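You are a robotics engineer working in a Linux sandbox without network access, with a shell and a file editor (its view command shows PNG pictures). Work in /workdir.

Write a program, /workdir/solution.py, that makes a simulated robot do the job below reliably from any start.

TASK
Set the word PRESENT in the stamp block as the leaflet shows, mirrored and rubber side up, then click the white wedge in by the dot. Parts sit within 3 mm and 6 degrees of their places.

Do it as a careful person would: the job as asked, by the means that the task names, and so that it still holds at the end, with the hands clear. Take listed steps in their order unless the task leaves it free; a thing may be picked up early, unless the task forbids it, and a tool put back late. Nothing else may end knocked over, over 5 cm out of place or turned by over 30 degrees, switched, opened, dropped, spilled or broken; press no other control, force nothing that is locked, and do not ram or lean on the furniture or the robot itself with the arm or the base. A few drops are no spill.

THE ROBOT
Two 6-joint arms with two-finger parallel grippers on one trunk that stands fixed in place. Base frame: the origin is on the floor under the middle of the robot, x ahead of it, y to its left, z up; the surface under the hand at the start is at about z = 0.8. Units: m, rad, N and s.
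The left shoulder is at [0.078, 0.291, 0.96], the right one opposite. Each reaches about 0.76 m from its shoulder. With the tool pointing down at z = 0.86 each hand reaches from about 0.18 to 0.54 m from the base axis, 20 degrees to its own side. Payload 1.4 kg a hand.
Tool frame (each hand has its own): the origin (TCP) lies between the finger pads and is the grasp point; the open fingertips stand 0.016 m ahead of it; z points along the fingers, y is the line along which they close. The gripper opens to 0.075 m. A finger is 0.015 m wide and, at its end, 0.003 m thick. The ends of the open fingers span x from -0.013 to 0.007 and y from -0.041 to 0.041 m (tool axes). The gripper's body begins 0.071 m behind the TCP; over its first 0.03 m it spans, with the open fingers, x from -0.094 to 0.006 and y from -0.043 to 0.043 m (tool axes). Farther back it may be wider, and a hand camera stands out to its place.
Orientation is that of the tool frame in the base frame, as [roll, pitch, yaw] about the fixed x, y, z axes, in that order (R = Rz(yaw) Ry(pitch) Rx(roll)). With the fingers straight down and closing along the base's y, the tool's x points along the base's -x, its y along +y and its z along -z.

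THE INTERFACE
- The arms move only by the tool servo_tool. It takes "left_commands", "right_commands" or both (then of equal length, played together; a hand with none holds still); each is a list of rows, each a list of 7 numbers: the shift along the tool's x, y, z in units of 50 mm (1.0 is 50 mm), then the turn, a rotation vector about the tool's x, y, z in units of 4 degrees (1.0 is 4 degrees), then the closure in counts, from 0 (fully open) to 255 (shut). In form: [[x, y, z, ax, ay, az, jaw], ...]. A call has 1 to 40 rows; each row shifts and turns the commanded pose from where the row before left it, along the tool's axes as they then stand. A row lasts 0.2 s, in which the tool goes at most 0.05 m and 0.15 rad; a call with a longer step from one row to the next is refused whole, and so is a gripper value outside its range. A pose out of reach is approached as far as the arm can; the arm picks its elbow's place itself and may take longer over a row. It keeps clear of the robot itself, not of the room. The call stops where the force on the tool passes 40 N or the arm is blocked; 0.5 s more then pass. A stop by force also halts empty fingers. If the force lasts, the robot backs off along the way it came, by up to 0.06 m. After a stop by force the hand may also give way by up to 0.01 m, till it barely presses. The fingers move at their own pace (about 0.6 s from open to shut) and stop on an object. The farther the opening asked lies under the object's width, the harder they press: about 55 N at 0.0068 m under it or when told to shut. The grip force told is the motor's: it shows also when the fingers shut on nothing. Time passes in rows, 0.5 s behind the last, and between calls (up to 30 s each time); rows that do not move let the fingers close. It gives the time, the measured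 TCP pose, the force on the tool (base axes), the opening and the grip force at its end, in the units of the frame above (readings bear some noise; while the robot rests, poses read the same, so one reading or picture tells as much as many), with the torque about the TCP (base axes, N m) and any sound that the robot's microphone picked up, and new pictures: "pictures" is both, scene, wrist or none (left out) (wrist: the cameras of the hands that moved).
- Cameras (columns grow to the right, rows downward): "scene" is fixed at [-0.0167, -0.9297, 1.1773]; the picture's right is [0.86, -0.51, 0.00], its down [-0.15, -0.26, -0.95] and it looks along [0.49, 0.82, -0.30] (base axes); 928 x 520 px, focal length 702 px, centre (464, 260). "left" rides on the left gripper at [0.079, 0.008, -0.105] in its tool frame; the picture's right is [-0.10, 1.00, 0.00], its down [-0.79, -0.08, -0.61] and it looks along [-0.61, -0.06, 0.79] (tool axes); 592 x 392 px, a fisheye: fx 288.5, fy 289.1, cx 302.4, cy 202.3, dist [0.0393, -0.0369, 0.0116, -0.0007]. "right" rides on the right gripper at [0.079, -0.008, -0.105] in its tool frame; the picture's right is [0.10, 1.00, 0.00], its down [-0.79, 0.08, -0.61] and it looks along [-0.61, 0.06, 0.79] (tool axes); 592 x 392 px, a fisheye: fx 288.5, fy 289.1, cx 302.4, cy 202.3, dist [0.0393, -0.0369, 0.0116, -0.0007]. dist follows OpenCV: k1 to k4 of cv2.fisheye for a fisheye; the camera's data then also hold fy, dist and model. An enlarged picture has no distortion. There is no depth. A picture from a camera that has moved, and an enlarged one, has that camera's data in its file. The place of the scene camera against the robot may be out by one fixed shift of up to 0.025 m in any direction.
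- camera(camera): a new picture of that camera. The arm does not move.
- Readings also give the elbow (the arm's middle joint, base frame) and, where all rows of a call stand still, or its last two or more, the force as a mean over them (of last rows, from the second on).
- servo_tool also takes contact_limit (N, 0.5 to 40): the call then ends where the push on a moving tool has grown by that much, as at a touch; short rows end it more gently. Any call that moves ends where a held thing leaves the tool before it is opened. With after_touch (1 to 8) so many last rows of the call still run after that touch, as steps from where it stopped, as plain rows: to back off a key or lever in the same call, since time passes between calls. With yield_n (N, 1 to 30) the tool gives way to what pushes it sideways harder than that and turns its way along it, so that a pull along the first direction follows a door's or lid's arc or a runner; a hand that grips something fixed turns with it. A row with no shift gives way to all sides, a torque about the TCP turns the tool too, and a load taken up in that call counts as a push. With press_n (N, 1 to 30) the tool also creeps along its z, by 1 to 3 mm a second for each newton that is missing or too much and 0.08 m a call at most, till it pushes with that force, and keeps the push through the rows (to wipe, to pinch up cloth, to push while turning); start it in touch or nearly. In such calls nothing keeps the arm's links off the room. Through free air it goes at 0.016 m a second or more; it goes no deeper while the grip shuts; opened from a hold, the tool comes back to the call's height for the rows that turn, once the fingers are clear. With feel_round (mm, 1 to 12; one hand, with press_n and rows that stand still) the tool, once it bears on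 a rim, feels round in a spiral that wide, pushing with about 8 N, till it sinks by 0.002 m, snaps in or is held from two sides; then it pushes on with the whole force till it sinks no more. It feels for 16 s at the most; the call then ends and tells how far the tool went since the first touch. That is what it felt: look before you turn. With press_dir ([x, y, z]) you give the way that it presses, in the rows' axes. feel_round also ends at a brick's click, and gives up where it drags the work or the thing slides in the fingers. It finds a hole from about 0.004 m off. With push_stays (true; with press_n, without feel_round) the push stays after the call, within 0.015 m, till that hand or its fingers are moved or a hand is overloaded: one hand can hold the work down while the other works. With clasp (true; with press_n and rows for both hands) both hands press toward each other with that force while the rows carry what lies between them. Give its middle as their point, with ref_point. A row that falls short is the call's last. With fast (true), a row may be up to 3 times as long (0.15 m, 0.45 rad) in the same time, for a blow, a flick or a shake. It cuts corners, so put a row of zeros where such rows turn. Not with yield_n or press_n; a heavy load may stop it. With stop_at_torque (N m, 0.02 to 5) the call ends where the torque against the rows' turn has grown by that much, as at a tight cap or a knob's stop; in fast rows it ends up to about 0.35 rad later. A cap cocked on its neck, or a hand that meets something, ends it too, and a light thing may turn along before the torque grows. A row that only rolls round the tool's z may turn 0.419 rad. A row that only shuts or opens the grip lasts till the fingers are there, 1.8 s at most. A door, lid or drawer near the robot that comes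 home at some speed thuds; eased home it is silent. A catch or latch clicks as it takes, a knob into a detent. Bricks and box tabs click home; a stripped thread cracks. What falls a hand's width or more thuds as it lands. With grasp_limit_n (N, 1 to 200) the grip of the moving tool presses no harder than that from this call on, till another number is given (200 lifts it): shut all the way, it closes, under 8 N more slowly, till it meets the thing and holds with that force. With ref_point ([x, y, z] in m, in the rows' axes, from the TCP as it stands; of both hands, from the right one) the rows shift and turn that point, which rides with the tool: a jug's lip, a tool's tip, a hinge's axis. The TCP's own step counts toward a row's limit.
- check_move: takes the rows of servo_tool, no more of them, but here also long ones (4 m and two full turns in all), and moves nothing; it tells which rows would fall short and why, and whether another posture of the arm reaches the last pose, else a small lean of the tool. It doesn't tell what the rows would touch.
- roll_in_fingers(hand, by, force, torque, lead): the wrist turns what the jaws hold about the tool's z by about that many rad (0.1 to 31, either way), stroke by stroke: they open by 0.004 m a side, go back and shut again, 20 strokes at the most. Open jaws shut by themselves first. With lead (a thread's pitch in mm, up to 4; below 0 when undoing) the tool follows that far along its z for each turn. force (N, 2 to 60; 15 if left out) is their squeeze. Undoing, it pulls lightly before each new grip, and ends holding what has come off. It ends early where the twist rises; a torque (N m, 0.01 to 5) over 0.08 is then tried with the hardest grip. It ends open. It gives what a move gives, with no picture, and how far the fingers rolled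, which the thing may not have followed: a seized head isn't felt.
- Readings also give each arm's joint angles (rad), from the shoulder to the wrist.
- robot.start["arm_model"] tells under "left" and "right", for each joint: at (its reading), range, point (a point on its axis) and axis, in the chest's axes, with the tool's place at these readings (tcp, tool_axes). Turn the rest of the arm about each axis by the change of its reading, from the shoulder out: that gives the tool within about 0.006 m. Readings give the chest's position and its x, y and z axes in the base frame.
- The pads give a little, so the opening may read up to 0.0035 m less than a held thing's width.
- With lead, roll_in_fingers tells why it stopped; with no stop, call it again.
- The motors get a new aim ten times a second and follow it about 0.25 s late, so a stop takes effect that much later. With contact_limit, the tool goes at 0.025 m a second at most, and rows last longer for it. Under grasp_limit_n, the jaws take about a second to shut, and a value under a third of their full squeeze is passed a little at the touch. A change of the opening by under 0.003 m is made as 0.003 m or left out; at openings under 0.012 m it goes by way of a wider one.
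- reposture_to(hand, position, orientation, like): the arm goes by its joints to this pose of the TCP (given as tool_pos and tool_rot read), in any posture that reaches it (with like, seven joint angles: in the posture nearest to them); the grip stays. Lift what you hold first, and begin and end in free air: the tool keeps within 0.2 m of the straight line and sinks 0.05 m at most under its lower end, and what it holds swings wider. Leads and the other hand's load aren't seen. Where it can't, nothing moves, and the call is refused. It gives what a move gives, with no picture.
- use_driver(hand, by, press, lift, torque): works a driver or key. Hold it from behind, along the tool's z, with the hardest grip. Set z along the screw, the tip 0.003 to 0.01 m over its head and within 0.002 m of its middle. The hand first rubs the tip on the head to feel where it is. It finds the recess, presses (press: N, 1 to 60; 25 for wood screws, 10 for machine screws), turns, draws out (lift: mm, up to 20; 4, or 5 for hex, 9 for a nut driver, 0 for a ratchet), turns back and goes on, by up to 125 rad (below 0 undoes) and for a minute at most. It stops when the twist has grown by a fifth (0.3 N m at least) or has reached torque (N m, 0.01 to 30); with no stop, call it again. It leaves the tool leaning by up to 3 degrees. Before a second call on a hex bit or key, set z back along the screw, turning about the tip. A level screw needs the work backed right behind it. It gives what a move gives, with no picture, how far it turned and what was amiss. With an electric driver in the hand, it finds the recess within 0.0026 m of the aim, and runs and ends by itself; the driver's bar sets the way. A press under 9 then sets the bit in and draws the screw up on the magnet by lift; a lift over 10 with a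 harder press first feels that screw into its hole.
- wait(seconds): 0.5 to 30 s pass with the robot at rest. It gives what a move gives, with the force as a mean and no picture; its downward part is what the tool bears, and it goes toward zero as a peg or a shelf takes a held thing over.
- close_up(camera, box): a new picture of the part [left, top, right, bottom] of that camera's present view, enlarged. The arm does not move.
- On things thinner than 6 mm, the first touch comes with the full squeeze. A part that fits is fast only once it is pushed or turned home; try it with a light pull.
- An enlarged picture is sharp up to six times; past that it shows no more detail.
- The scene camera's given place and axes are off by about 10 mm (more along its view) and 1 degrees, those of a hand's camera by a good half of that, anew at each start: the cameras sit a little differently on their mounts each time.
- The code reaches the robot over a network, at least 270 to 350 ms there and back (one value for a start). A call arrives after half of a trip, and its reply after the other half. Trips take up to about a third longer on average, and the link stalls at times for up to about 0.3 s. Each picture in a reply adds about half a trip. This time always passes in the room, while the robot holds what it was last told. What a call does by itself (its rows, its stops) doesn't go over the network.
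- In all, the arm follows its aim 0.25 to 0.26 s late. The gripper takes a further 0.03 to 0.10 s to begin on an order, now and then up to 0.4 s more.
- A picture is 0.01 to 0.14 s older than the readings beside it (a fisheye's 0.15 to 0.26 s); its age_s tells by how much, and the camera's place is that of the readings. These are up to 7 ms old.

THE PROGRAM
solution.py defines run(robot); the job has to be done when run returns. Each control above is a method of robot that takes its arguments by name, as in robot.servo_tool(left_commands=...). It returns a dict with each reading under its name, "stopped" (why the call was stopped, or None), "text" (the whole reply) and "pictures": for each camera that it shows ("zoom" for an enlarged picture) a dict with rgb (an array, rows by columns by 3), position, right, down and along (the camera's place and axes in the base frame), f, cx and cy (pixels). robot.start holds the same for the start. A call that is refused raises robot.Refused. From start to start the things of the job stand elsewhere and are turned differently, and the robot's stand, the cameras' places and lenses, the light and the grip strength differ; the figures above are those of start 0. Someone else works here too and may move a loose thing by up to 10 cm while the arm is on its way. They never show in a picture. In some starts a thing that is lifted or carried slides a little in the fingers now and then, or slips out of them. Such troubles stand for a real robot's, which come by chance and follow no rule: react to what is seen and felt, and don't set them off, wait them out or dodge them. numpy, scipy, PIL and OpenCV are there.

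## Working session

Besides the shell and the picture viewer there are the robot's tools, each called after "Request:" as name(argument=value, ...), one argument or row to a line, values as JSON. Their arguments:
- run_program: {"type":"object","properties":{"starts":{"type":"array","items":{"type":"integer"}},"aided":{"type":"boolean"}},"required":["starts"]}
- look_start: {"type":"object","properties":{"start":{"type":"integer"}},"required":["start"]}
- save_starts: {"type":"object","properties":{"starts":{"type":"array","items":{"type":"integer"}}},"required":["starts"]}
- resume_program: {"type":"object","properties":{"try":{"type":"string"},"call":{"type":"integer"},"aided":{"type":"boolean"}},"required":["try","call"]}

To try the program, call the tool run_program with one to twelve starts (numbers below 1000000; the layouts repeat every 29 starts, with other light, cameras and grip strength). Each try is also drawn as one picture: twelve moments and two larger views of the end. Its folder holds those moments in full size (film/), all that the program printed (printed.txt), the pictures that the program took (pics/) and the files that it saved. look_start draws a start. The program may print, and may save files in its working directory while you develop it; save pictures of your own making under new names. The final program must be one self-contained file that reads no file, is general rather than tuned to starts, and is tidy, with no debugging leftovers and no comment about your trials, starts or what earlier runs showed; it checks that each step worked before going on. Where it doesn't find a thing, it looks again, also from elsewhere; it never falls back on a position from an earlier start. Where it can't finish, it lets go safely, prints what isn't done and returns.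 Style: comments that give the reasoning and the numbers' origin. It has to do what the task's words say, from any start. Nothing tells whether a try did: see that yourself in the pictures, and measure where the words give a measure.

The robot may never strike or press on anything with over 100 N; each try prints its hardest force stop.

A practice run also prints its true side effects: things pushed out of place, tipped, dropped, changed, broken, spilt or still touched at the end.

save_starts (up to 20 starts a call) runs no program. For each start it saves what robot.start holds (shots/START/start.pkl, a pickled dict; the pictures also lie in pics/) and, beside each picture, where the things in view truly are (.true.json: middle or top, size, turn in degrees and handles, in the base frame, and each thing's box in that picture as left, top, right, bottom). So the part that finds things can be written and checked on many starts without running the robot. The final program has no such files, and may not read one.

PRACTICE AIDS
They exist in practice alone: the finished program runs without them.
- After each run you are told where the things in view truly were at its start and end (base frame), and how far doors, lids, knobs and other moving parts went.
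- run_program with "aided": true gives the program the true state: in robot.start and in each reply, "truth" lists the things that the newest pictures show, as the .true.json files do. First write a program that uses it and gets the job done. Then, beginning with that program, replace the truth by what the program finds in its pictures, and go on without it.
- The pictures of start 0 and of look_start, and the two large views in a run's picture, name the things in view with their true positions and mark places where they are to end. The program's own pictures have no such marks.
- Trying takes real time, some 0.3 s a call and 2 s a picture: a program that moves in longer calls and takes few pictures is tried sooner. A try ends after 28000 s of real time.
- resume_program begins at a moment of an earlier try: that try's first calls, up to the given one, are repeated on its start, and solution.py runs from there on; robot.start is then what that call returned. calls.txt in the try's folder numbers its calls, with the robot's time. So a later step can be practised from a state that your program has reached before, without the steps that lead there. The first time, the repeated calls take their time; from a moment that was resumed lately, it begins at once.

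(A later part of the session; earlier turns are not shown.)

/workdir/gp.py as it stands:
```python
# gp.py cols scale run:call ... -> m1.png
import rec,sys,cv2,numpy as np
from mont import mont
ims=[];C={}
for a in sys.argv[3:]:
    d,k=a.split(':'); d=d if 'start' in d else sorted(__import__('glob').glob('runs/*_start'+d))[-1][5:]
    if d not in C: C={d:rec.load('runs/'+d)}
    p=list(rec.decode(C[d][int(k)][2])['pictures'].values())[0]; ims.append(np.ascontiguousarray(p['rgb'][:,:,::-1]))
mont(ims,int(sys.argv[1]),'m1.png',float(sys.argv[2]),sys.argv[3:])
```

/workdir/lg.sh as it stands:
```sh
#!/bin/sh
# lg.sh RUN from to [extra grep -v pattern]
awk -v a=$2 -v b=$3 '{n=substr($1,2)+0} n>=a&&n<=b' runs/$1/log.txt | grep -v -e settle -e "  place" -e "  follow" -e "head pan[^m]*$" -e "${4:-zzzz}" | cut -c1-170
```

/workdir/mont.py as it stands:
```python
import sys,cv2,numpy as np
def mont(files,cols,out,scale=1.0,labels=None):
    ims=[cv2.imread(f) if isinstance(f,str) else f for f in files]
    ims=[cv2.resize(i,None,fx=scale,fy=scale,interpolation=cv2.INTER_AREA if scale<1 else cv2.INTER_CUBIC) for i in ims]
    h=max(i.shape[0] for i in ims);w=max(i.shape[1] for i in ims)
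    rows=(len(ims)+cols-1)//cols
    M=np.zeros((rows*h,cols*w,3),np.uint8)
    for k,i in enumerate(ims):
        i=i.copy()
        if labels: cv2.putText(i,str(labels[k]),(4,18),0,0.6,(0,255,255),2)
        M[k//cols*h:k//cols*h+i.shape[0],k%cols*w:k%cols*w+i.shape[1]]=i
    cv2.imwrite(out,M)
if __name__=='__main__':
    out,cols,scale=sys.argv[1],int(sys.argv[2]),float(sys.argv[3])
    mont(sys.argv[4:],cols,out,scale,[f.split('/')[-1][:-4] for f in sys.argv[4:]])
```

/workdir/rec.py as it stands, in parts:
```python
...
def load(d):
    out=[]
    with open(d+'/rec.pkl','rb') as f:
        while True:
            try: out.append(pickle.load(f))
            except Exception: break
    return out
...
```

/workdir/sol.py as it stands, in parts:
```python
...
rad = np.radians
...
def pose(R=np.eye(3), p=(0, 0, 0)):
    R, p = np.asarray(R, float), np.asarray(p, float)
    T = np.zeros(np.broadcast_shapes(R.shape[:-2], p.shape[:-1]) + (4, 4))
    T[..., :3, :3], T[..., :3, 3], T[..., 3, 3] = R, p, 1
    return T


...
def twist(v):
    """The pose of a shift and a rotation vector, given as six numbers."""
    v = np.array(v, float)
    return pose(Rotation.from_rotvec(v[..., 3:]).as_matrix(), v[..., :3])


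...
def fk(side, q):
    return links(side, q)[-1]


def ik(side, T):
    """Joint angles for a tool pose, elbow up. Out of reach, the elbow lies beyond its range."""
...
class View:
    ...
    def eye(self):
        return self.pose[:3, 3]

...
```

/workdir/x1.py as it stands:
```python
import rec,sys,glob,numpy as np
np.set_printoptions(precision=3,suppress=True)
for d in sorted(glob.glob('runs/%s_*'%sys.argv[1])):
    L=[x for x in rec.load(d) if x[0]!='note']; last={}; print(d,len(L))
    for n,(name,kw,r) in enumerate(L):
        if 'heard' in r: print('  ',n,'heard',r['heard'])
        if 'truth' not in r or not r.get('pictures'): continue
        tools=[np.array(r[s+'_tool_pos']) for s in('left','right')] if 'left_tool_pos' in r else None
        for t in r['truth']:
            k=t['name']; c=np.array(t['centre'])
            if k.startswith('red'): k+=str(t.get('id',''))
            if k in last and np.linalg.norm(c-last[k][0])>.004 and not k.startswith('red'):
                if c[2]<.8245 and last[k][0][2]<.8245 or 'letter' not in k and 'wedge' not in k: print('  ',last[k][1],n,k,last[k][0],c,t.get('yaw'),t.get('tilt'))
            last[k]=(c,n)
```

View /workdir/m1.png

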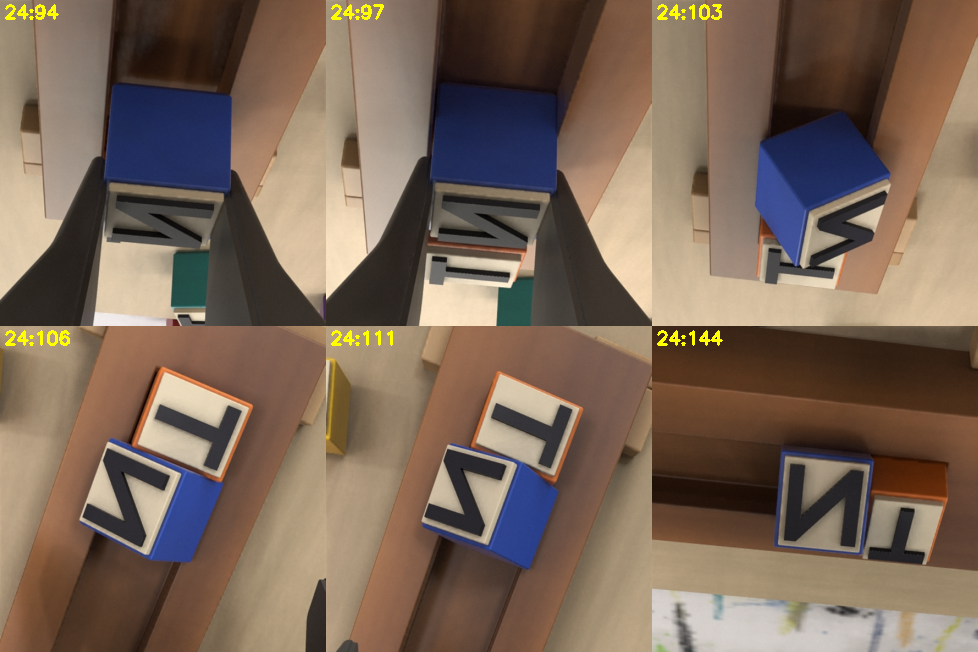

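```bash
cd /workdir && ./lg.sh 012_start26 300 570 | cut -c1-170 | head -70
```

```text
[302 529] load P 0.66 [-0.  0.  0.] 2.0 (0.1 -52.1 6.7) yaw -90 tilt 0 ERR [ 0.1 -0.1  0.7] dyaw -0 ttilt 2 
[302 529] down [ 0.1 -0.3 -5.3] [-1.1  0.8  0. ] [-0.3 -0.2 -0.2] [4.2, -2.1, -0.1]
[303 532] slid 0.004 lag 3.1 [8.7, -5.5, -0.2]
[307 536] seat P 0.67 rival 0.50 (0.3 -45.5 3.1) yaw -90 tilt 0 ERR [ 0.3 -0.5  1.1] dyaw 0 ttilt 0 
[310 548]   paper [('0.28', array([ 113., -117.])), ('0.28', array([101., -26.])), ('0.28', array([  76., -274.])), ('0.28', array([  59., -273.]))]
[315 563]   paper [('0.31', array([ -76., -277.])), ('0.29', array([-143.,   -8.])), ('0.29', array([ -92., -262.])), ('0.28', array([-143.,  -14.]))]
[320 586]   paper [('0.46', array([ 88., -57.])), ('0.37', array([100.,  61.])), ('0.36', array([ 85., -12.])), ('0.34', array([91., 52.]))]
[325 599]   paper [('0.28', array([-142.,  -63.])), ('0.26', array([-177.,  -13.])), ('0.25', array([-154.,    4.])), ('0.23', array([-171.,  -15.]))]
[330 610]   paper [('0.33', array([-144.,  152.])), ('0.33', array([-144.,   55.])), ('0.32', array([-144.,   43.])), ('0.31', array([-145.,   81.]))]
[335 629]   paper [('0.36', array([114., 240.])), ('0.35', array([103., 239.])), ('0.34', array([118., 182.])), ('0.34', array([92., 91.]))]
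[340 651]   paper [('0.33', array([  53., -264.])), ('0.32', array([ 97., -33.])), ('0.30', array([  56., -263.])), ('0.29', array([ 115., -119.]))]
[342 668]   adopt L 0.67 (-92.9 0.8 -12.0) yaw -91 tilt 0 ERR [-0.9  0.8 -0. ] dyaw 4 ttilt 0
[342 668]   paper [('0.37', array([ 113., -138.])), ('0.33', array([103., -31.])), ('0.33', array([ 94., -38.])), ('0.32', array([102., -26.]))]
[343 668]   adopt A 0.60 (-92.0 194.7 -12.2) yaw -78 tilt 0 ERR [-2.   4.7 -0.2] dyaw 0 ttilt 0
[348 682]   paper [('0.33', array([ -44., -271.])), ('0.33', array([ -76., -274.])), ('0.32', array([-121., -263.])), ('0.32', array([ -24., -268.]))]
[353 705]   paper [('0.46', array([ 88., -57.])), ('0.46', array([ 88., -57.])), ('0.36', array([107., -10.])), ('0.36', array([100.,  61.]))]
[358 720]   adopt L 0.73 (-91.3 -0.4 -12.1) yaw -95 tilt 0 ERR [ 0.7 -0.4 -0.1] dyaw 0 ttilt 0
[358 720]   paper [('0.41', array([ 92., -56.])), ('0.35', array([ 81., -60.])), ('0.32', array([  87., -101.])), ('0.32', array([-174.,  -14.]))]
[363 734]   paper [('0.33', array([-124.,  234.])), ('0.32', array([-144.,   72.])), ('0.32', array([-100.,  235.])), ('0.32', array([-98., 236.]))]
[367 750]   paper [('0.37', array([98., 70.])), ('0.35', array([ 94., 200.])), ('0.33', array([ 87., 100.])), ('0.32', array([105., 241.]))]
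[373 772]   paper [('0.35', array([  77., -258.])), ('0.33', array([  52., -263.])), ('0.31', array([ -33., -265.])), ('0.30', array([  14., -257.]))]
[375 786]   adopt L 0.64 (-91.4 0.0 -12.0) yaw -95 tilt 0 ERR [ 0.6  0.  -0. ] dyaw -0 ttilt 0
[375 786]   paper [('0.27', array([  32., -239.]))]
[381 795]   paper [('0.26', array([-144., -133.])), ('0.26', array([-145., -181.])), ('0.25', array([-144., -148.])), ('0.22', array([-147., -213.]))]
[382 795]   adopt A 0.66 (-87.7 190.9 -12.1) yaw -79 tilt 0 ERR [ 2.3  0.9 -0.1] dyaw -1 ttilt 0
[387 807]   adopt L 0.59 (-91.9 -0.1 -12.0) yaw -97 tilt 0 ERR [ 0.1 -0.1 -0. ] dyaw -2 ttilt 0
[387 807]   paper [('0.13', array([-148.,   40.])), ('0.12', array([-147.,   75.]))]
[392 816]   paper [('0.30', array([-145.,   -5.])), ('0.30', array([-145.,  -25.])), ('0.28', array([-145.,  -81.])), ('0.28', array([-145.,  -81.]))]
[398 830]   paper [('0.32', array([-144.,  124.])), ('0.29', array([-146.,  220.])), ('0.28', array([-145.,  179.])), ('0.27', array([-144.,  202.]))]
[402 840]   paper [('0.17', array([ 26., 242.])), ('0.17', array([-22., 236.]))]
[408 856]   paper [('0.26', array([   6., -258.])), ('0.24', array([ -33., -261.])), ('0.22', array([ -60., -267.]))]
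[410 856] SETBACK the wedge was not found
[414 869]   adopt L 0.67 (-91.8 0.4 -12.0) yaw -93 tilt 0 ERR [ 0.2  0.4 -0. ] dyaw 2 ttilt 0
[414 869]   paper [('0.30', array([  48., -258.])), ('0.30', array([ 90., -31.])), ('0.30', array([ 112., -117.])), ('0.29', array([ 104., -136.]))]
[420 885]   paper [('0.30', array([-112., -265.])), ('0.28', array([-143.,  -33.])), ('0.28', array([ -72., -275.])), ('0.28', array([  -6., -270.]))]
[421 885]   adopt A 0.72 (-88.8 193.3 -12.2) yaw -78 tilt 0 ERR [ 1.2  3.3 -0.2] dyaw -0 ttilt 0
[426 906]   paper [('0.45', array([ 88., -57.])), ('0.45', array([ 88., -57.])), ('0.37', array([-144.,   15.])), ('0.37', array([107., -10.]))]
[431 920]   paper [('0.30', array([-177.,  -13.])), ('0.26', array([-146.,   88.])), ('0.25', array([-174.,  -17.])), ('0.25', array([-154.,    5.]))]
[436 930]   paper [('0.32', array([-144.,   33.])), ('0.32', array([-144.,   87.])), ('0.31', array([-145.,  183.])), ('0.31', array([-144.,   24.]))]
[441 945]   paper [('0.38', array([86., 95.])), ('0.37', array([111., 242.])), ('0.37', array([111., 242.])), ('0.34', array([112., 182.]))]
[447 967]   paper [('0.32', array([113., -69.])), ('0.32', array([  53., -264.])), ('0.31', array([ 97., -33.])), ('0.31', array([  72., -254.]))]
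[449 981]   adopt L 0.67 (-92.9 1.0 -12.1) yaw -93 tilt 0 ERR [-0.9  1.  -0.1] dyaw 2 ttilt 0
[449 981]   paper [('0.36', array([103., -31.])), ('0.36', array([103., -31.])), ('0.33', array([ 111., -137.])), ('0.33', array([102., -26.]))]
[450 981]   adopt A 0.65 (-91.9 195.2 -12.2) yaw -78 tilt 0 ERR [-1.9  5.2 -0.2] dyaw 0 ttilt 0
[455 995]   paper [('0.33', array([ -18., -250.])), ('0.33', array([ -22., -255.])), ('0.32', array([ -67., -273.])), ('0.30', array([-144., -117.]))]
[461 1016]   paper [('0.43', array([ 88., -57.])), ('0.43', array([ 88., -57.])), ('0.42', array([99., 61.])), ('0.37', array([83., -9.]))]
[466 1029]   adopt L 0.72 (-91.4 -0.3 -12.1) yaw -95 tilt 0 ERR [ 0.6 -0.3 -0.1] dyaw 0 ttilt 0
[466 1029]   paper [('0.40', array([ 80., -58.])), ('0.36', array([ 78., -56.])), ('0.34', array([  84., -100.])), ('0.32', array([-173.,  -14.]))]
[471 1041]   paper [('0.33', array([-143.,  100.])), ('0.33', array([-143.,  145.])), ('0.33', array([-146.,  156.])), ('0.32', array([-143.,   82.]))]
[476 1057]   paper [('0.38', array([98., 70.])), ('0.37', array([ 92., 218.])), ('0.34', array([92., 95.])), ('0.34', array([ 97., 222.]))]
[480 1076]   paper [('0.37', array([115., -71.])), ('0.32', array([  57., -263.])), ('0.31', array([ 98., -76.])), ('0.31', array([  14., -257.]))]
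[482 1089]   adopt L 0.65 (-91.5 0.2 -12.0) yaw -95 tilt 0 ERR [ 0.5  0.2 -0. ] dyaw -0 ttilt 0
[482 1089]   paper [('0.32', array([  68., -254.])), ('0.30', array([  49., -262.])), ('0.25', array([  30., -239.]))]
[488 1099]   paper [('0.27', array([-142., -198.])), ('0.25', array([-144., -150.])), ('0.23', array([-145., -152.])), ('0.19', array([-143., -217.]))]
[489 1099]   adopt A 0.62 (-87.7 191.4 -12.1) yaw -79 tilt 0 ERR [ 2.3  1.4 -0.1] dyaw -1 ttilt 0
[494 1110]   adopt L 0.59 (-92.1 0.1 -12.0) yaw -94 tilt 0 ERR [-0.1  0.1 -0. ] dyaw 1 ttilt 0
[494 1110]   paper [('0.13', array([-144.,   55.])), ('0.12', array([-143.,   91.]))]
[499 1118]   paper [('0.30', array([-145.,  -40.])), ('0.29', array([-143.,   18.])), ('0.29', array([-145., -103.])), ('0.28', array([-145.,  -67.]))]
[505 1132]   paper [('0.32', array([-144.,  128.])), ('0.29', array([-145.,  163.])), ('0.28', array([-145.,  183.])), ('0.28', array([-146.,  216.]))]
[509 1140]   paper [('0.17', array([ 27., 237.])), ('0.17', array([-27., 236.]))]
[515 1154]   paper [('0.22', array([ -27., -262.]))]
[517 1154] SETBACK the wedge was not found
[521 1166]   adopt L 0.69 (-91.8 0.3 -12.0) yaw -93 tilt 0 ERR [ 0.2  0.3 -0. ] dyaw 2 ttilt 0
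[521 1166]   paper [('0.29', array([ 103., -137.])), ('0.28', array([100., -26.])), ('0.27', array([ 91., -56.])), ('0.27', array([  53., -259.]))]
[527 1179]   paper [('0.30', array([ -76., -276.])), ('0.29', array([ -53., -274.])), ('0.29', array([-142.,    8.])), ('0.29', array([-142.,  -21.]))]
[528 1179]   adopt A 0.66 (-88.9 192.8 -12.2) yaw -79 tilt 0 ERR [ 1.1  2.8 -0.2] dyaw -1 ttilt 0
[533 1200]   paper [('0.40', array([ 89., -57.])), ('0.40', array([100., -11.])), ('0.37', array([100.,  61.])), ('0.33', array([91., 56.]))]
[538 1212]   paper [('0.29', array([-173.,  -13.])), ('0.26', array([-146.,   89.])), ('0.25', array([-173.,  -17.])), ('0.24', array([-154.,    4.]))]
[543 1220]   paper [('0.33', array([-144.,   35.])), ('0.33', array([-144.,   96.])), ('0.32', array([-144.,   85.])), ('0.32', array([-145.,  -34.]))]
[548 1233]   paper [('0.36', array([112., 182.])), ('0.34', array([92., 91.])), ('0.33', array([107., 239.])), ('0.33', array([ 95., 197.]))]
```

```bash
cd /workdir && python3 gp.py 2 1.0 26:320 26:353 26:358 26:461; cat state.py; cat cases.py
```

```text
"""state.get(run,n,old) -> Job (of the present sol.py) in the state that the recorded try had after call n"""
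import rec,devlog,importlib,pickle,os,sol,numpy as np
def get(run,n,old=None):
    old=old or 'sol_'+run[:3]
    f='/tmp/state_%s_%d.pkl'%(run,n)
    g='/workdir/runs/%s/dbg/states.pkl'%run
    if not os.path.exists(f) and os.path.exists(g):
        g=open(g,'rb'); best=None
        while True:
            try: d=pickle.load(g)
            except EOFError: break
            if d['n']<=n: best=d
        best['start']=rec.decode(pickle.load(open('/workdir/runs/%s/rec.pkl'%run,'rb'))[2]); pickle.dump(best,open(f,'wb'))
    if not os.path.exists(f):
        O=importlib.import_module(old); r=rec.Replay('/workdir/runs/'+run,n); devlog.QUIET[0]=True; JS=[]; oj=O.Job
        O.Job=lambda r:(JS.append(oj(r)),JS[-1])[1]
        import contextlib,io
        with contextlib.redirect_stdout(io.StringIO()):
            try: O.run(r) if int(run[:3])>10 else O.Job(r).do()
            except r.End as e: pass
            except O.Setback: pass
        devlog.QUIET[0]=False; J=JS[0]; O.Job=oj
        hs=[{k:v for k,v in vars(h).items() if k not in('robot','load')} for h in J.hands]
        d=dict(hands=hs,load=[h.load and (J.parts.index(h.load[0]),h.load[1]) for h in J.hands],cur=J.hands.index(J.hand),leaflet=J.leaflet,
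               parts=[{k:getattr(p,k) for k in('pose','lost','detail','seated')} for p in J.parts],start=r.start,true=dict(rec.TRUE))
        pickle.dump(d,open(f,'wb'))
    d=pickle.load(open(f,'rb')); rec.TRUE.update(d['true'])
    class R: start=d['start']
    J=sol.Job(R)
    for p,v in zip(J.parts,d['parts']): vars(p).update(v)
    for h,v,l in zip(J.hands,d['hands'],d['load']): vars(h).update(v); h.load=l and (J.parts[l[0]],l[1])
    J.hand=J.hands[d['cur']]; J.leaflet=d['leaflet']
    return J
import pickle,rec,numpy as np,os,data
import sol
from sol import *
PARTS={c:Part(n,c,w) for n,c,w in WORD+SPARES}
def cases(run,kinds=None):
    d='/workdir/runs/'+run; L=rec.load(d); f=open(d+('/dbg2' if os.path.exists(d+'/dbg2') else '/dbg')+'/cases.pkl','rb'); B=data.block(int(run.split('start')[1]))
    while True:
        try: c=pickle.load(f)
        except EOFError: return
        for k in range(c['n'],max(0,c['n']-3),-1):
            bl=[t for t in L[k][2].get('truth',[]) if t['name']=='stamp block']
            if bl: B=np.array(bl[0]['centre'])+[0,0,.012]; break
        if kinds and c['kind'] not in kinds: continue
        r=rec.decode(L[c['n']][2]); V=View(list(r['pictures'].values())[0],c['pose'],c['fingers']); V.board_colour=c['board']
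        tt=[t for t in r.get('truth',[]) if t['name'].startswith(c['colour']+' letter' if c['colour'] else 'locking')]
        tt=[dict(t,c=np.array(t['centre'])-B) for t in tt]; c['truth']=min(tt,key=lambda t:norm(t['c']-c['T'][:3,3]),default=None)
        c['view']=V; c['part']=PARTS[c['colour']]; c['run']=run; yield c
```

View /workdir/m1.png

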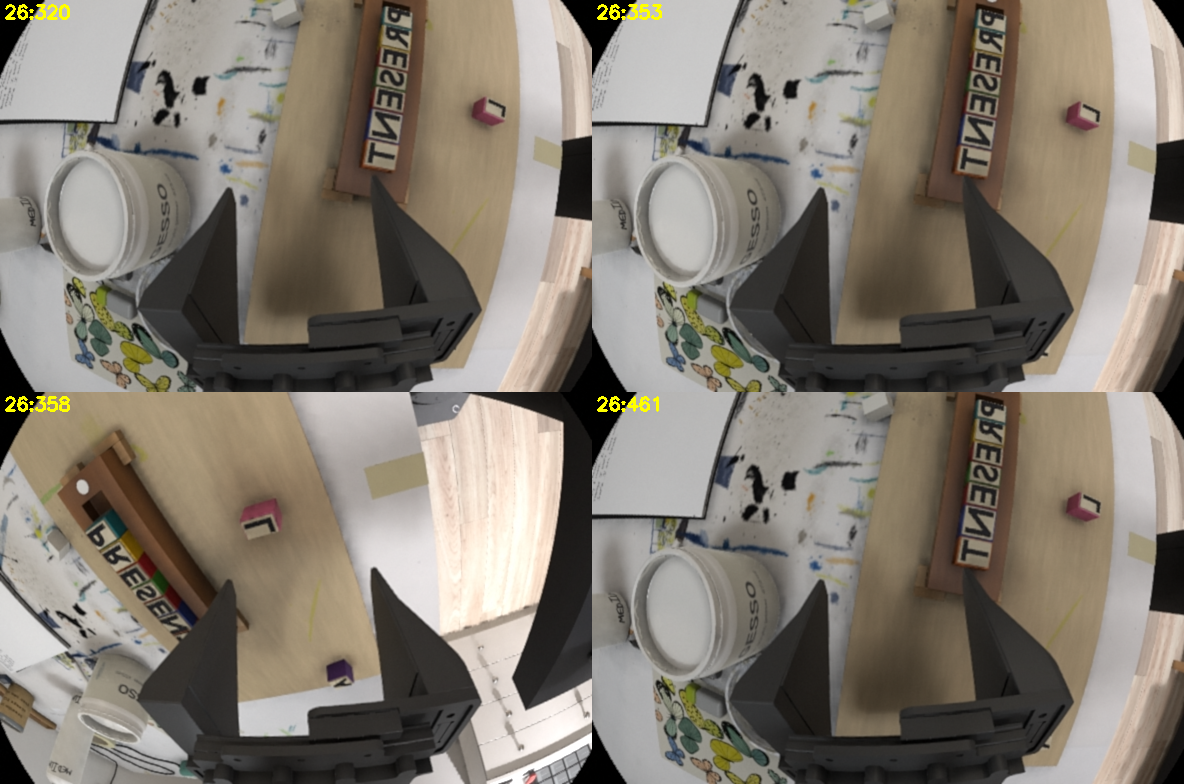

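```bash
cd /workdir && awk '{n=substr($1,2)+0} n>=442&&n<=551' runs/012_start23/log.txt | grep -e place -e SETB -e press | cut -c1-200; echo; cat runs/012_*/log.txt | grep '  place' | awk '{k=($7=="long"||$7=="rough")?$7:"fine"; if($6<=0.68)k="FAIL"; c[k]++} END{for(k in c)print k,c[k]}'; for d in runs/012_*; do echo $d $(grep '  place' $d/log.txt | awk '{k=($7=="long"||$7=="rough")?$7:"fine"; if($6<=0.68)k="FAIL"; c[k]++} END{for(k in c)printf "%s %d ",k,c[k]}'); done
```

```text
[442 748] press inf left (0.0 -61.4 27.0) yaw 0 tilt 180
[445 770]   place left share 0.96  [-2.7  4.5  1.  -3.8 -9.7  6.6]
[445 770] SETBACK a pose is out of reach
[449 783]   place left share 0.71  [-0.4 -2.7 -2.5  3.6  2.5  2.1]
[457 783] press inf left (0.0 -61.4 27.0) yaw 0 tilt 180
[459 802]   place left share 0.21 long [ 0.1  0.  -0.1  0.1  0.3 -1.9]
[459 802] SETBACK a pose is out of reach
[463 816]   place left share 0.32 long [-0.   0.9  0.1 -2.  -0.4  1.7]
[473 828]   place left share 0.74 rough [ 3.5 -7.1  0.6  4.4  4.   5.2]
[476 832]   place left share 0.77  [-0.1 -1.3  0.4  0.3 -0.8 -0.1]
[479 836]   place left share 0.80 long [ 0.1 -0.2 -0.2 -2.7  0.1  2.4]
[483 848]   place right share 0.31 long [ 0.   1.5 -0.  -2.8 -0.1 -0.5]
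[486 856]   place right share 0.94  [-4.5 -6.5  1.9  5.3 -0.4  2.9]
[489 866]   place right share 0.82 rough [-2.2  5.1 -1.  -6.2  2.6  2.7]
[492 870]   place right share 0.82  [-2.4  2.7 -3.7 -2.8 -1.6 -6.7]
[495 878]   place right share 0.88  [-1.8 -3.5  1.3  2.9 -1.1 -0. ]
[498 888]   place right share 0.70  [-2.9  3.9 -3.  -5.  -0.2  0.8]
[501 892]   place right share 0.77  [ 0.7  0.6  0.7 -1.1  3.5 -2.1]
[504 902]   place right share 0.89  [-0.1 -4.7  0.3  1.7  3.8  1.5]
[507 913]   place right share 0.61 long [ 0.5  3.4 -0.9 -2.8  2.2  2.1]
[510 917]   place right share 0.77  [ 0.   1.5 -0.1 -1.1  2.3 -1.1]
[513 925]   place right share 0.93  [-1.7 -3.5  1.5  0.1  0.8  3.8]
[516 934]   place right share 0.82  [-1.8  2.2 -1.4 -6.3  1.9  0.7]
[519 938]   place right share 0.83  [-1.   1.3 -1.3 -3.5  1.1 -4. ]
[522 944]   place right share 0.69  [ 1.  -0.   0.6 -0.7  2.9 -0.2]
[523 944] press inf left (0.0 -61.4 27.0) yaw 0 tilt 180
[526 956]   place left share 0.26 long [-0.1 -0.  -0.1 -0.3  0.   1. ]
[526 956] SETBACK a pose is out of reach
[530 969]   place left share 0.26 long [-0.  -0.1  0.  -0.6 -0.2  1.1]
[540 982]   place left share 0.70 rough [ 4.5 -7.2  0.6  7.9  5.7  2.5]
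[543 986]   place left share 0.80  [ 0.2 -1.1  1.1  0.9 -1.3 -0.1]
[546 989]   place left share 0.77  [-0.3 -0.7 -0.4 -2.8 -0.5  1.2]
[550 1000]   place right share 0.73  [-1.2  2.6 -0.5 -3.1 -0.2 -1.8]

rough 53
long 74
fine 1173
FAIL 169
runs/012_start10 rough 4 long 5 fine 104 FAIL 6
runs/012_start13 rough 3 long 2 fine 90
runs/012_start15 rough 3 long 1 fine 92 FAIL 1
runs/012_start16 rough 3 long 6 fine 103
runs/012_start19 rough 3 long 6 fine 110
runs/012_start22 rough 5 long 1 fine 105 FAIL 3
runs/012_start23 rough 8 long 7 fine 154 FAIL 13
runs/012_start24 rough 4 long 30 fine 34 FAIL 101
runs/012_start26 rough 3 long 8 fine 116 FAIL 2
runs/012_start27 rough 3 long 1 fine 87 FAIL 4
runs/012_start28 rough 5 long 3 fine 87 FAIL 3
runs/012_start6 rough 9 long 4 fine 91 FAIL 36
```

```bash
cd /workdir && python3 x1.py 012 2>&1 | tail -60
```

```text
runs/012_start10 495
   482 heard snap
runs/012_start13 381
   51 53 blue letter stamp [ 0.448 -0.256  0.821] [ 0.432 -0.18   0.821] 12.0 0
   366 heard snap
runs/012_start15 409
   394 heard snap
runs/012_start16 452
   257 259 teal letter stamp [0.469 0.052 0.821] [0.442 0.008 0.821] -92.0 0
   437 heard snap
runs/012_start19 507
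   492 heard snap
runs/012_start22 460
   17 19 orange letter stamp [ 0.478 -0.057  0.821] [ 0.528 -0.095  0.821] -33.0 0
   27 30 locking wedge [ 0.544 -0.066  0.816] [ 0.547 -0.069  0.816] -115.0 90
   31 36 locking wedge [ 0.547 -0.069  0.816] [ 0.544 -0.073  0.816] 51.0 90
   445 heard snap
runs/012_start23 720
   22 24 orange letter stamp [ 0.509 -0.204  0.821] [ 0.491 -0.261  0.821] 38.0 0
   445 449 pink letter stamp [ 0.464 -0.061  0.821] [ 0.465 -0.067  0.821] -90.0 0
   457 459 pink letter stamp [ 0.465 -0.067  0.821] [ 0.471 -0.072  0.821] -90.0 0
   457 459 type board [ 0.526 -0.062  0.808] [ 0.533 -0.066  0.808] -90.0 0
   457 459 stamp block [ 0.556 -0.061  0.821] [ 0.562 -0.066  0.821] -90.0 0
   457 459 purple letter stamp [0.466 0.129 0.821] [0.473 0.124 0.821] -78.0 0
runs/012_start24 799
   150 153 stamp block [ 0.505 -0.01   0.821] [ 0.496 -0.007  0.831] -84.0 7
   154 156 yellow letter stamp [0.446 0.039 0.821] [0.442 0.045 0.821] -76.0 0
   154 156 teal letter stamp [0.476 0.154 0.821] [0.472 0.16  0.821] 18.0 0
   154 156 locking wedge [ 0.518 -0.125  0.816] [ 0.516 -0.118  0.816] 104.0 90
   154 156 purple letter stamp [0.413 0.18  0.821] [0.409 0.186 0.821] -77.0 0
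   154 156 pink letter stamp [ 0.412 -0.01   0.821] [ 0.409 -0.004  0.821] -94.0 0
   154 156 type board [ 0.474 -0.009  0.808] [ 0.471 -0.003  0.808] -89.0 0
   154 156 stamp block [ 0.496 -0.007  0.831] [0.495 0.001 0.825] -85.0 3
   217 224 orange letter stamp [0.408 0.097 0.821] [0.417 0.101 0.821] -118.0 0
   246 251 orange letter stamp [0.417 0.101 0.821] [0.426 0.115 0.821] -166.0 0
runs/012_start26 567
runs/012_start27 384
   369 heard snap
runs/012_start28 398
   0 6 orange letter stamp [ 0.493 -0.064  0.821] [ 0.493 -0.035  0.821] -95.0 0
   383 heard snap
runs/012_start6 626
   423 433 stamp block [ 0.555 -0.06   0.821] [ 0.535 -0.06   0.821] -92.0 0
   423 433 type board [ 0.525 -0.06   0.808] [ 0.506 -0.059  0.808] -92.0 0
   423 433 pink letter stamp [ 0.463 -0.06   0.821] [ 0.445 -0.058  0.821] -96.0 0
   423 433 purple letter stamp [0.465 0.13  0.821] [0.453 0.133 0.821] -80.0 0
```

```bash
cd /workdir && cat > a2.py <<'E'
import rec,sys,glob,pickle,numpy as np,sol
from sol import *
def jac(side,q):
    T=fk(side,q+1e-6*np.eye(6)); T0=fk(side,q)
    return np.c_[(T[:,:3,3]-T0[:3,3]),Rotation.from_matrix(T[:,:3,:3]@T0[:3,:3].T).as_rotvec()].T/1e-6
D=[];P=[]
for d in sorted(glob.glob('runs/012_*')+glob.glob('runs/011_*')):
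    cmd={'left':None,'right':None}
    f=open(d+'/rec.pkl','rb'); n=-1
    while True:
        try: name,kw,r=pickle.load(f)
        except Exception: break
        n+=1
        if 'refused' in r: continue
        if name=='reposture_to':
            cmd[kw['hand']]=pose(Rotation.from_euler('xyz',kw['orientation']).as_matrix(),kw['position'])
        if name=='servo_tool':
            s='left' if 'left_commands' in kw else 'right'
            if cmd[s] is not None:
                for row in kw[s+'_commands']: cmd[s]=cmd[s]@twist(np.r_[np.array(row[:3])*.05,rad(np.array(row[3:6])*4)])
            if r['stopped'] or 'out of reach' in r['text']: cmd[s]=None
            if cmd[s] is not None:
                q=ik(s,pose(Rotation.from_euler('xyz',r[s+'_tool_rot']).as_matrix(),r[s+'_tool_pos']))
                tau=jac(s,q).T@np.r_[r[s+'_force'],r[s+'_torque']]
                if 'press_n' in kw: P.append((d,n,s,cmd[s].copy(),q,tau,r[s+'_force'],r[s+'_torque'],kw['press_n']))
                else: D.append((d,ik(s,cmd[s])-q,tau))
            if 'press_n' in kw and (kw['press_n']==30 or r.get('heard')): cmd[s]=None
pickle.dump((D,P),open('stiff.pkl','wb'))
e=np.array([x[1] for x in D]);t=np.array([x[2] for x in D]); print(len(D))
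for j in range(6):
    ok=np.abs(e[:,j])<.06; A=np.c_[e[ok,j],np.ones(ok.sum())]; k=np.linalg.lstsq(A,t[ok,j],rcond=None)[0]
    print(j,k,'res',(t[ok,j]-A@k).std(),'corr',np.corrcoef(e[ok,j],t[ok,j])[0,1])
for d in sorted({x[0] for x in D}):
    e=np.array([x[1] for x in D if x[0]==d]);t=np.array([x[2] for x in D if x[0]==d])
    print(d,np.array([np.polyfit(e[:,j],t[:,j],1)[0] for j in range(6)]).round(1))
E
python3 a2.py
```

```text
6148
0 [-22.522  -0.009] res 0.34310428734183357 corr -0.29669205583970654
1 [-1.793 -0.066] res 0.7378477873534915 corr -0.04283273745582487
2 [-24.647  -0.018] res 0.8878434611259968 corr -0.41065593247104976
3 [10.64   0.049] res 0.785460817810961 corr 0.18694595800343108
4 [-1.668 -0.005] res 0.11848345553862119 corr -0.120517404728166
5 [-2.71  0.  ] res 0.12120580663423554 corr -0.1588711304797219
runs/011_start0 [-21.5  -3.   -5.9   5.1  -0.9  -1.5]
runs/011_start1 [-23.5  11.9 -32.2   0.9  -1.1  -5.2]
runs/011_start12 [-27.4  -2.4 -16.5   8.9   1.   -2.3]
runs/011_start14 [-22.6  -6.2 -33.3  12.9  -2.3  -0.6]
runs/011_start18 [ -6.7   8.1 -13.2  14.1  -1.6  -3.3]
runs/011_start2 [-19.9  -9.9 -38.5   8.8  -1.6  -2.7]
runs/011_start20 [-29.9  -3.8 -43.8   9.7   0.3  -1.5]
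runs/011_start21 [-29.9  17.4 -37.4  34.4  -2.3  -0.6]
runs/011_start25 [-26.3  -6.3 -53.7  20.   -1.7  -3.2]
runs/011_start3 [-32.9   1.3  -9.8  15.7  -0.7  -2.4]
runs/011_start7 [-21.8   3.6  -6.3   4.8  -0.1  -2.7]
runs/011_start8 [-29.2  -3.9 -49.5  11.5  -0.5  -2.7]
runs/012_start10 [-12.3  -8.9 -34.7   5.8  -4.4  -7.2]
runs/012_start13 [-25.9  -6.1 -54.8  12.3  -2.1  -0.4]
runs/012_start15 [-30.9  -4.  -50.9   9.1  -1.2  -1.3]
runs/012_start16 [-19.2   3.7 -22.   10.6  -1.6  -0.3]
runs/012_start19 [-24.6  -3.6 -18.7   2.2  -1.4  -2. ]
runs/012_start22 [-26.2   0.6 -24.7  11.5  -2.8  -2. ]
runs/012_start23 [-20.1  -4.3 -20.8   5.2  -4.1  -6.7]
runs/012_start24 [-22.9 -26.8 -41.4  19.   -4.4  -3.4]
runs/012_start26 [-13.6   1.9 -36.8   2.6  -2.   -4. ]
runs/012_start27 [-31.9  -2.2 -56.9  15.   -3.4  -1.2]
runs/012_start28 [-19.8   2.3 -26.3  15.2  -2.4  -3.4]
runs/012_start6 [-32.5   1.9 -37.7  11.7  -2.4  -6.6]
```

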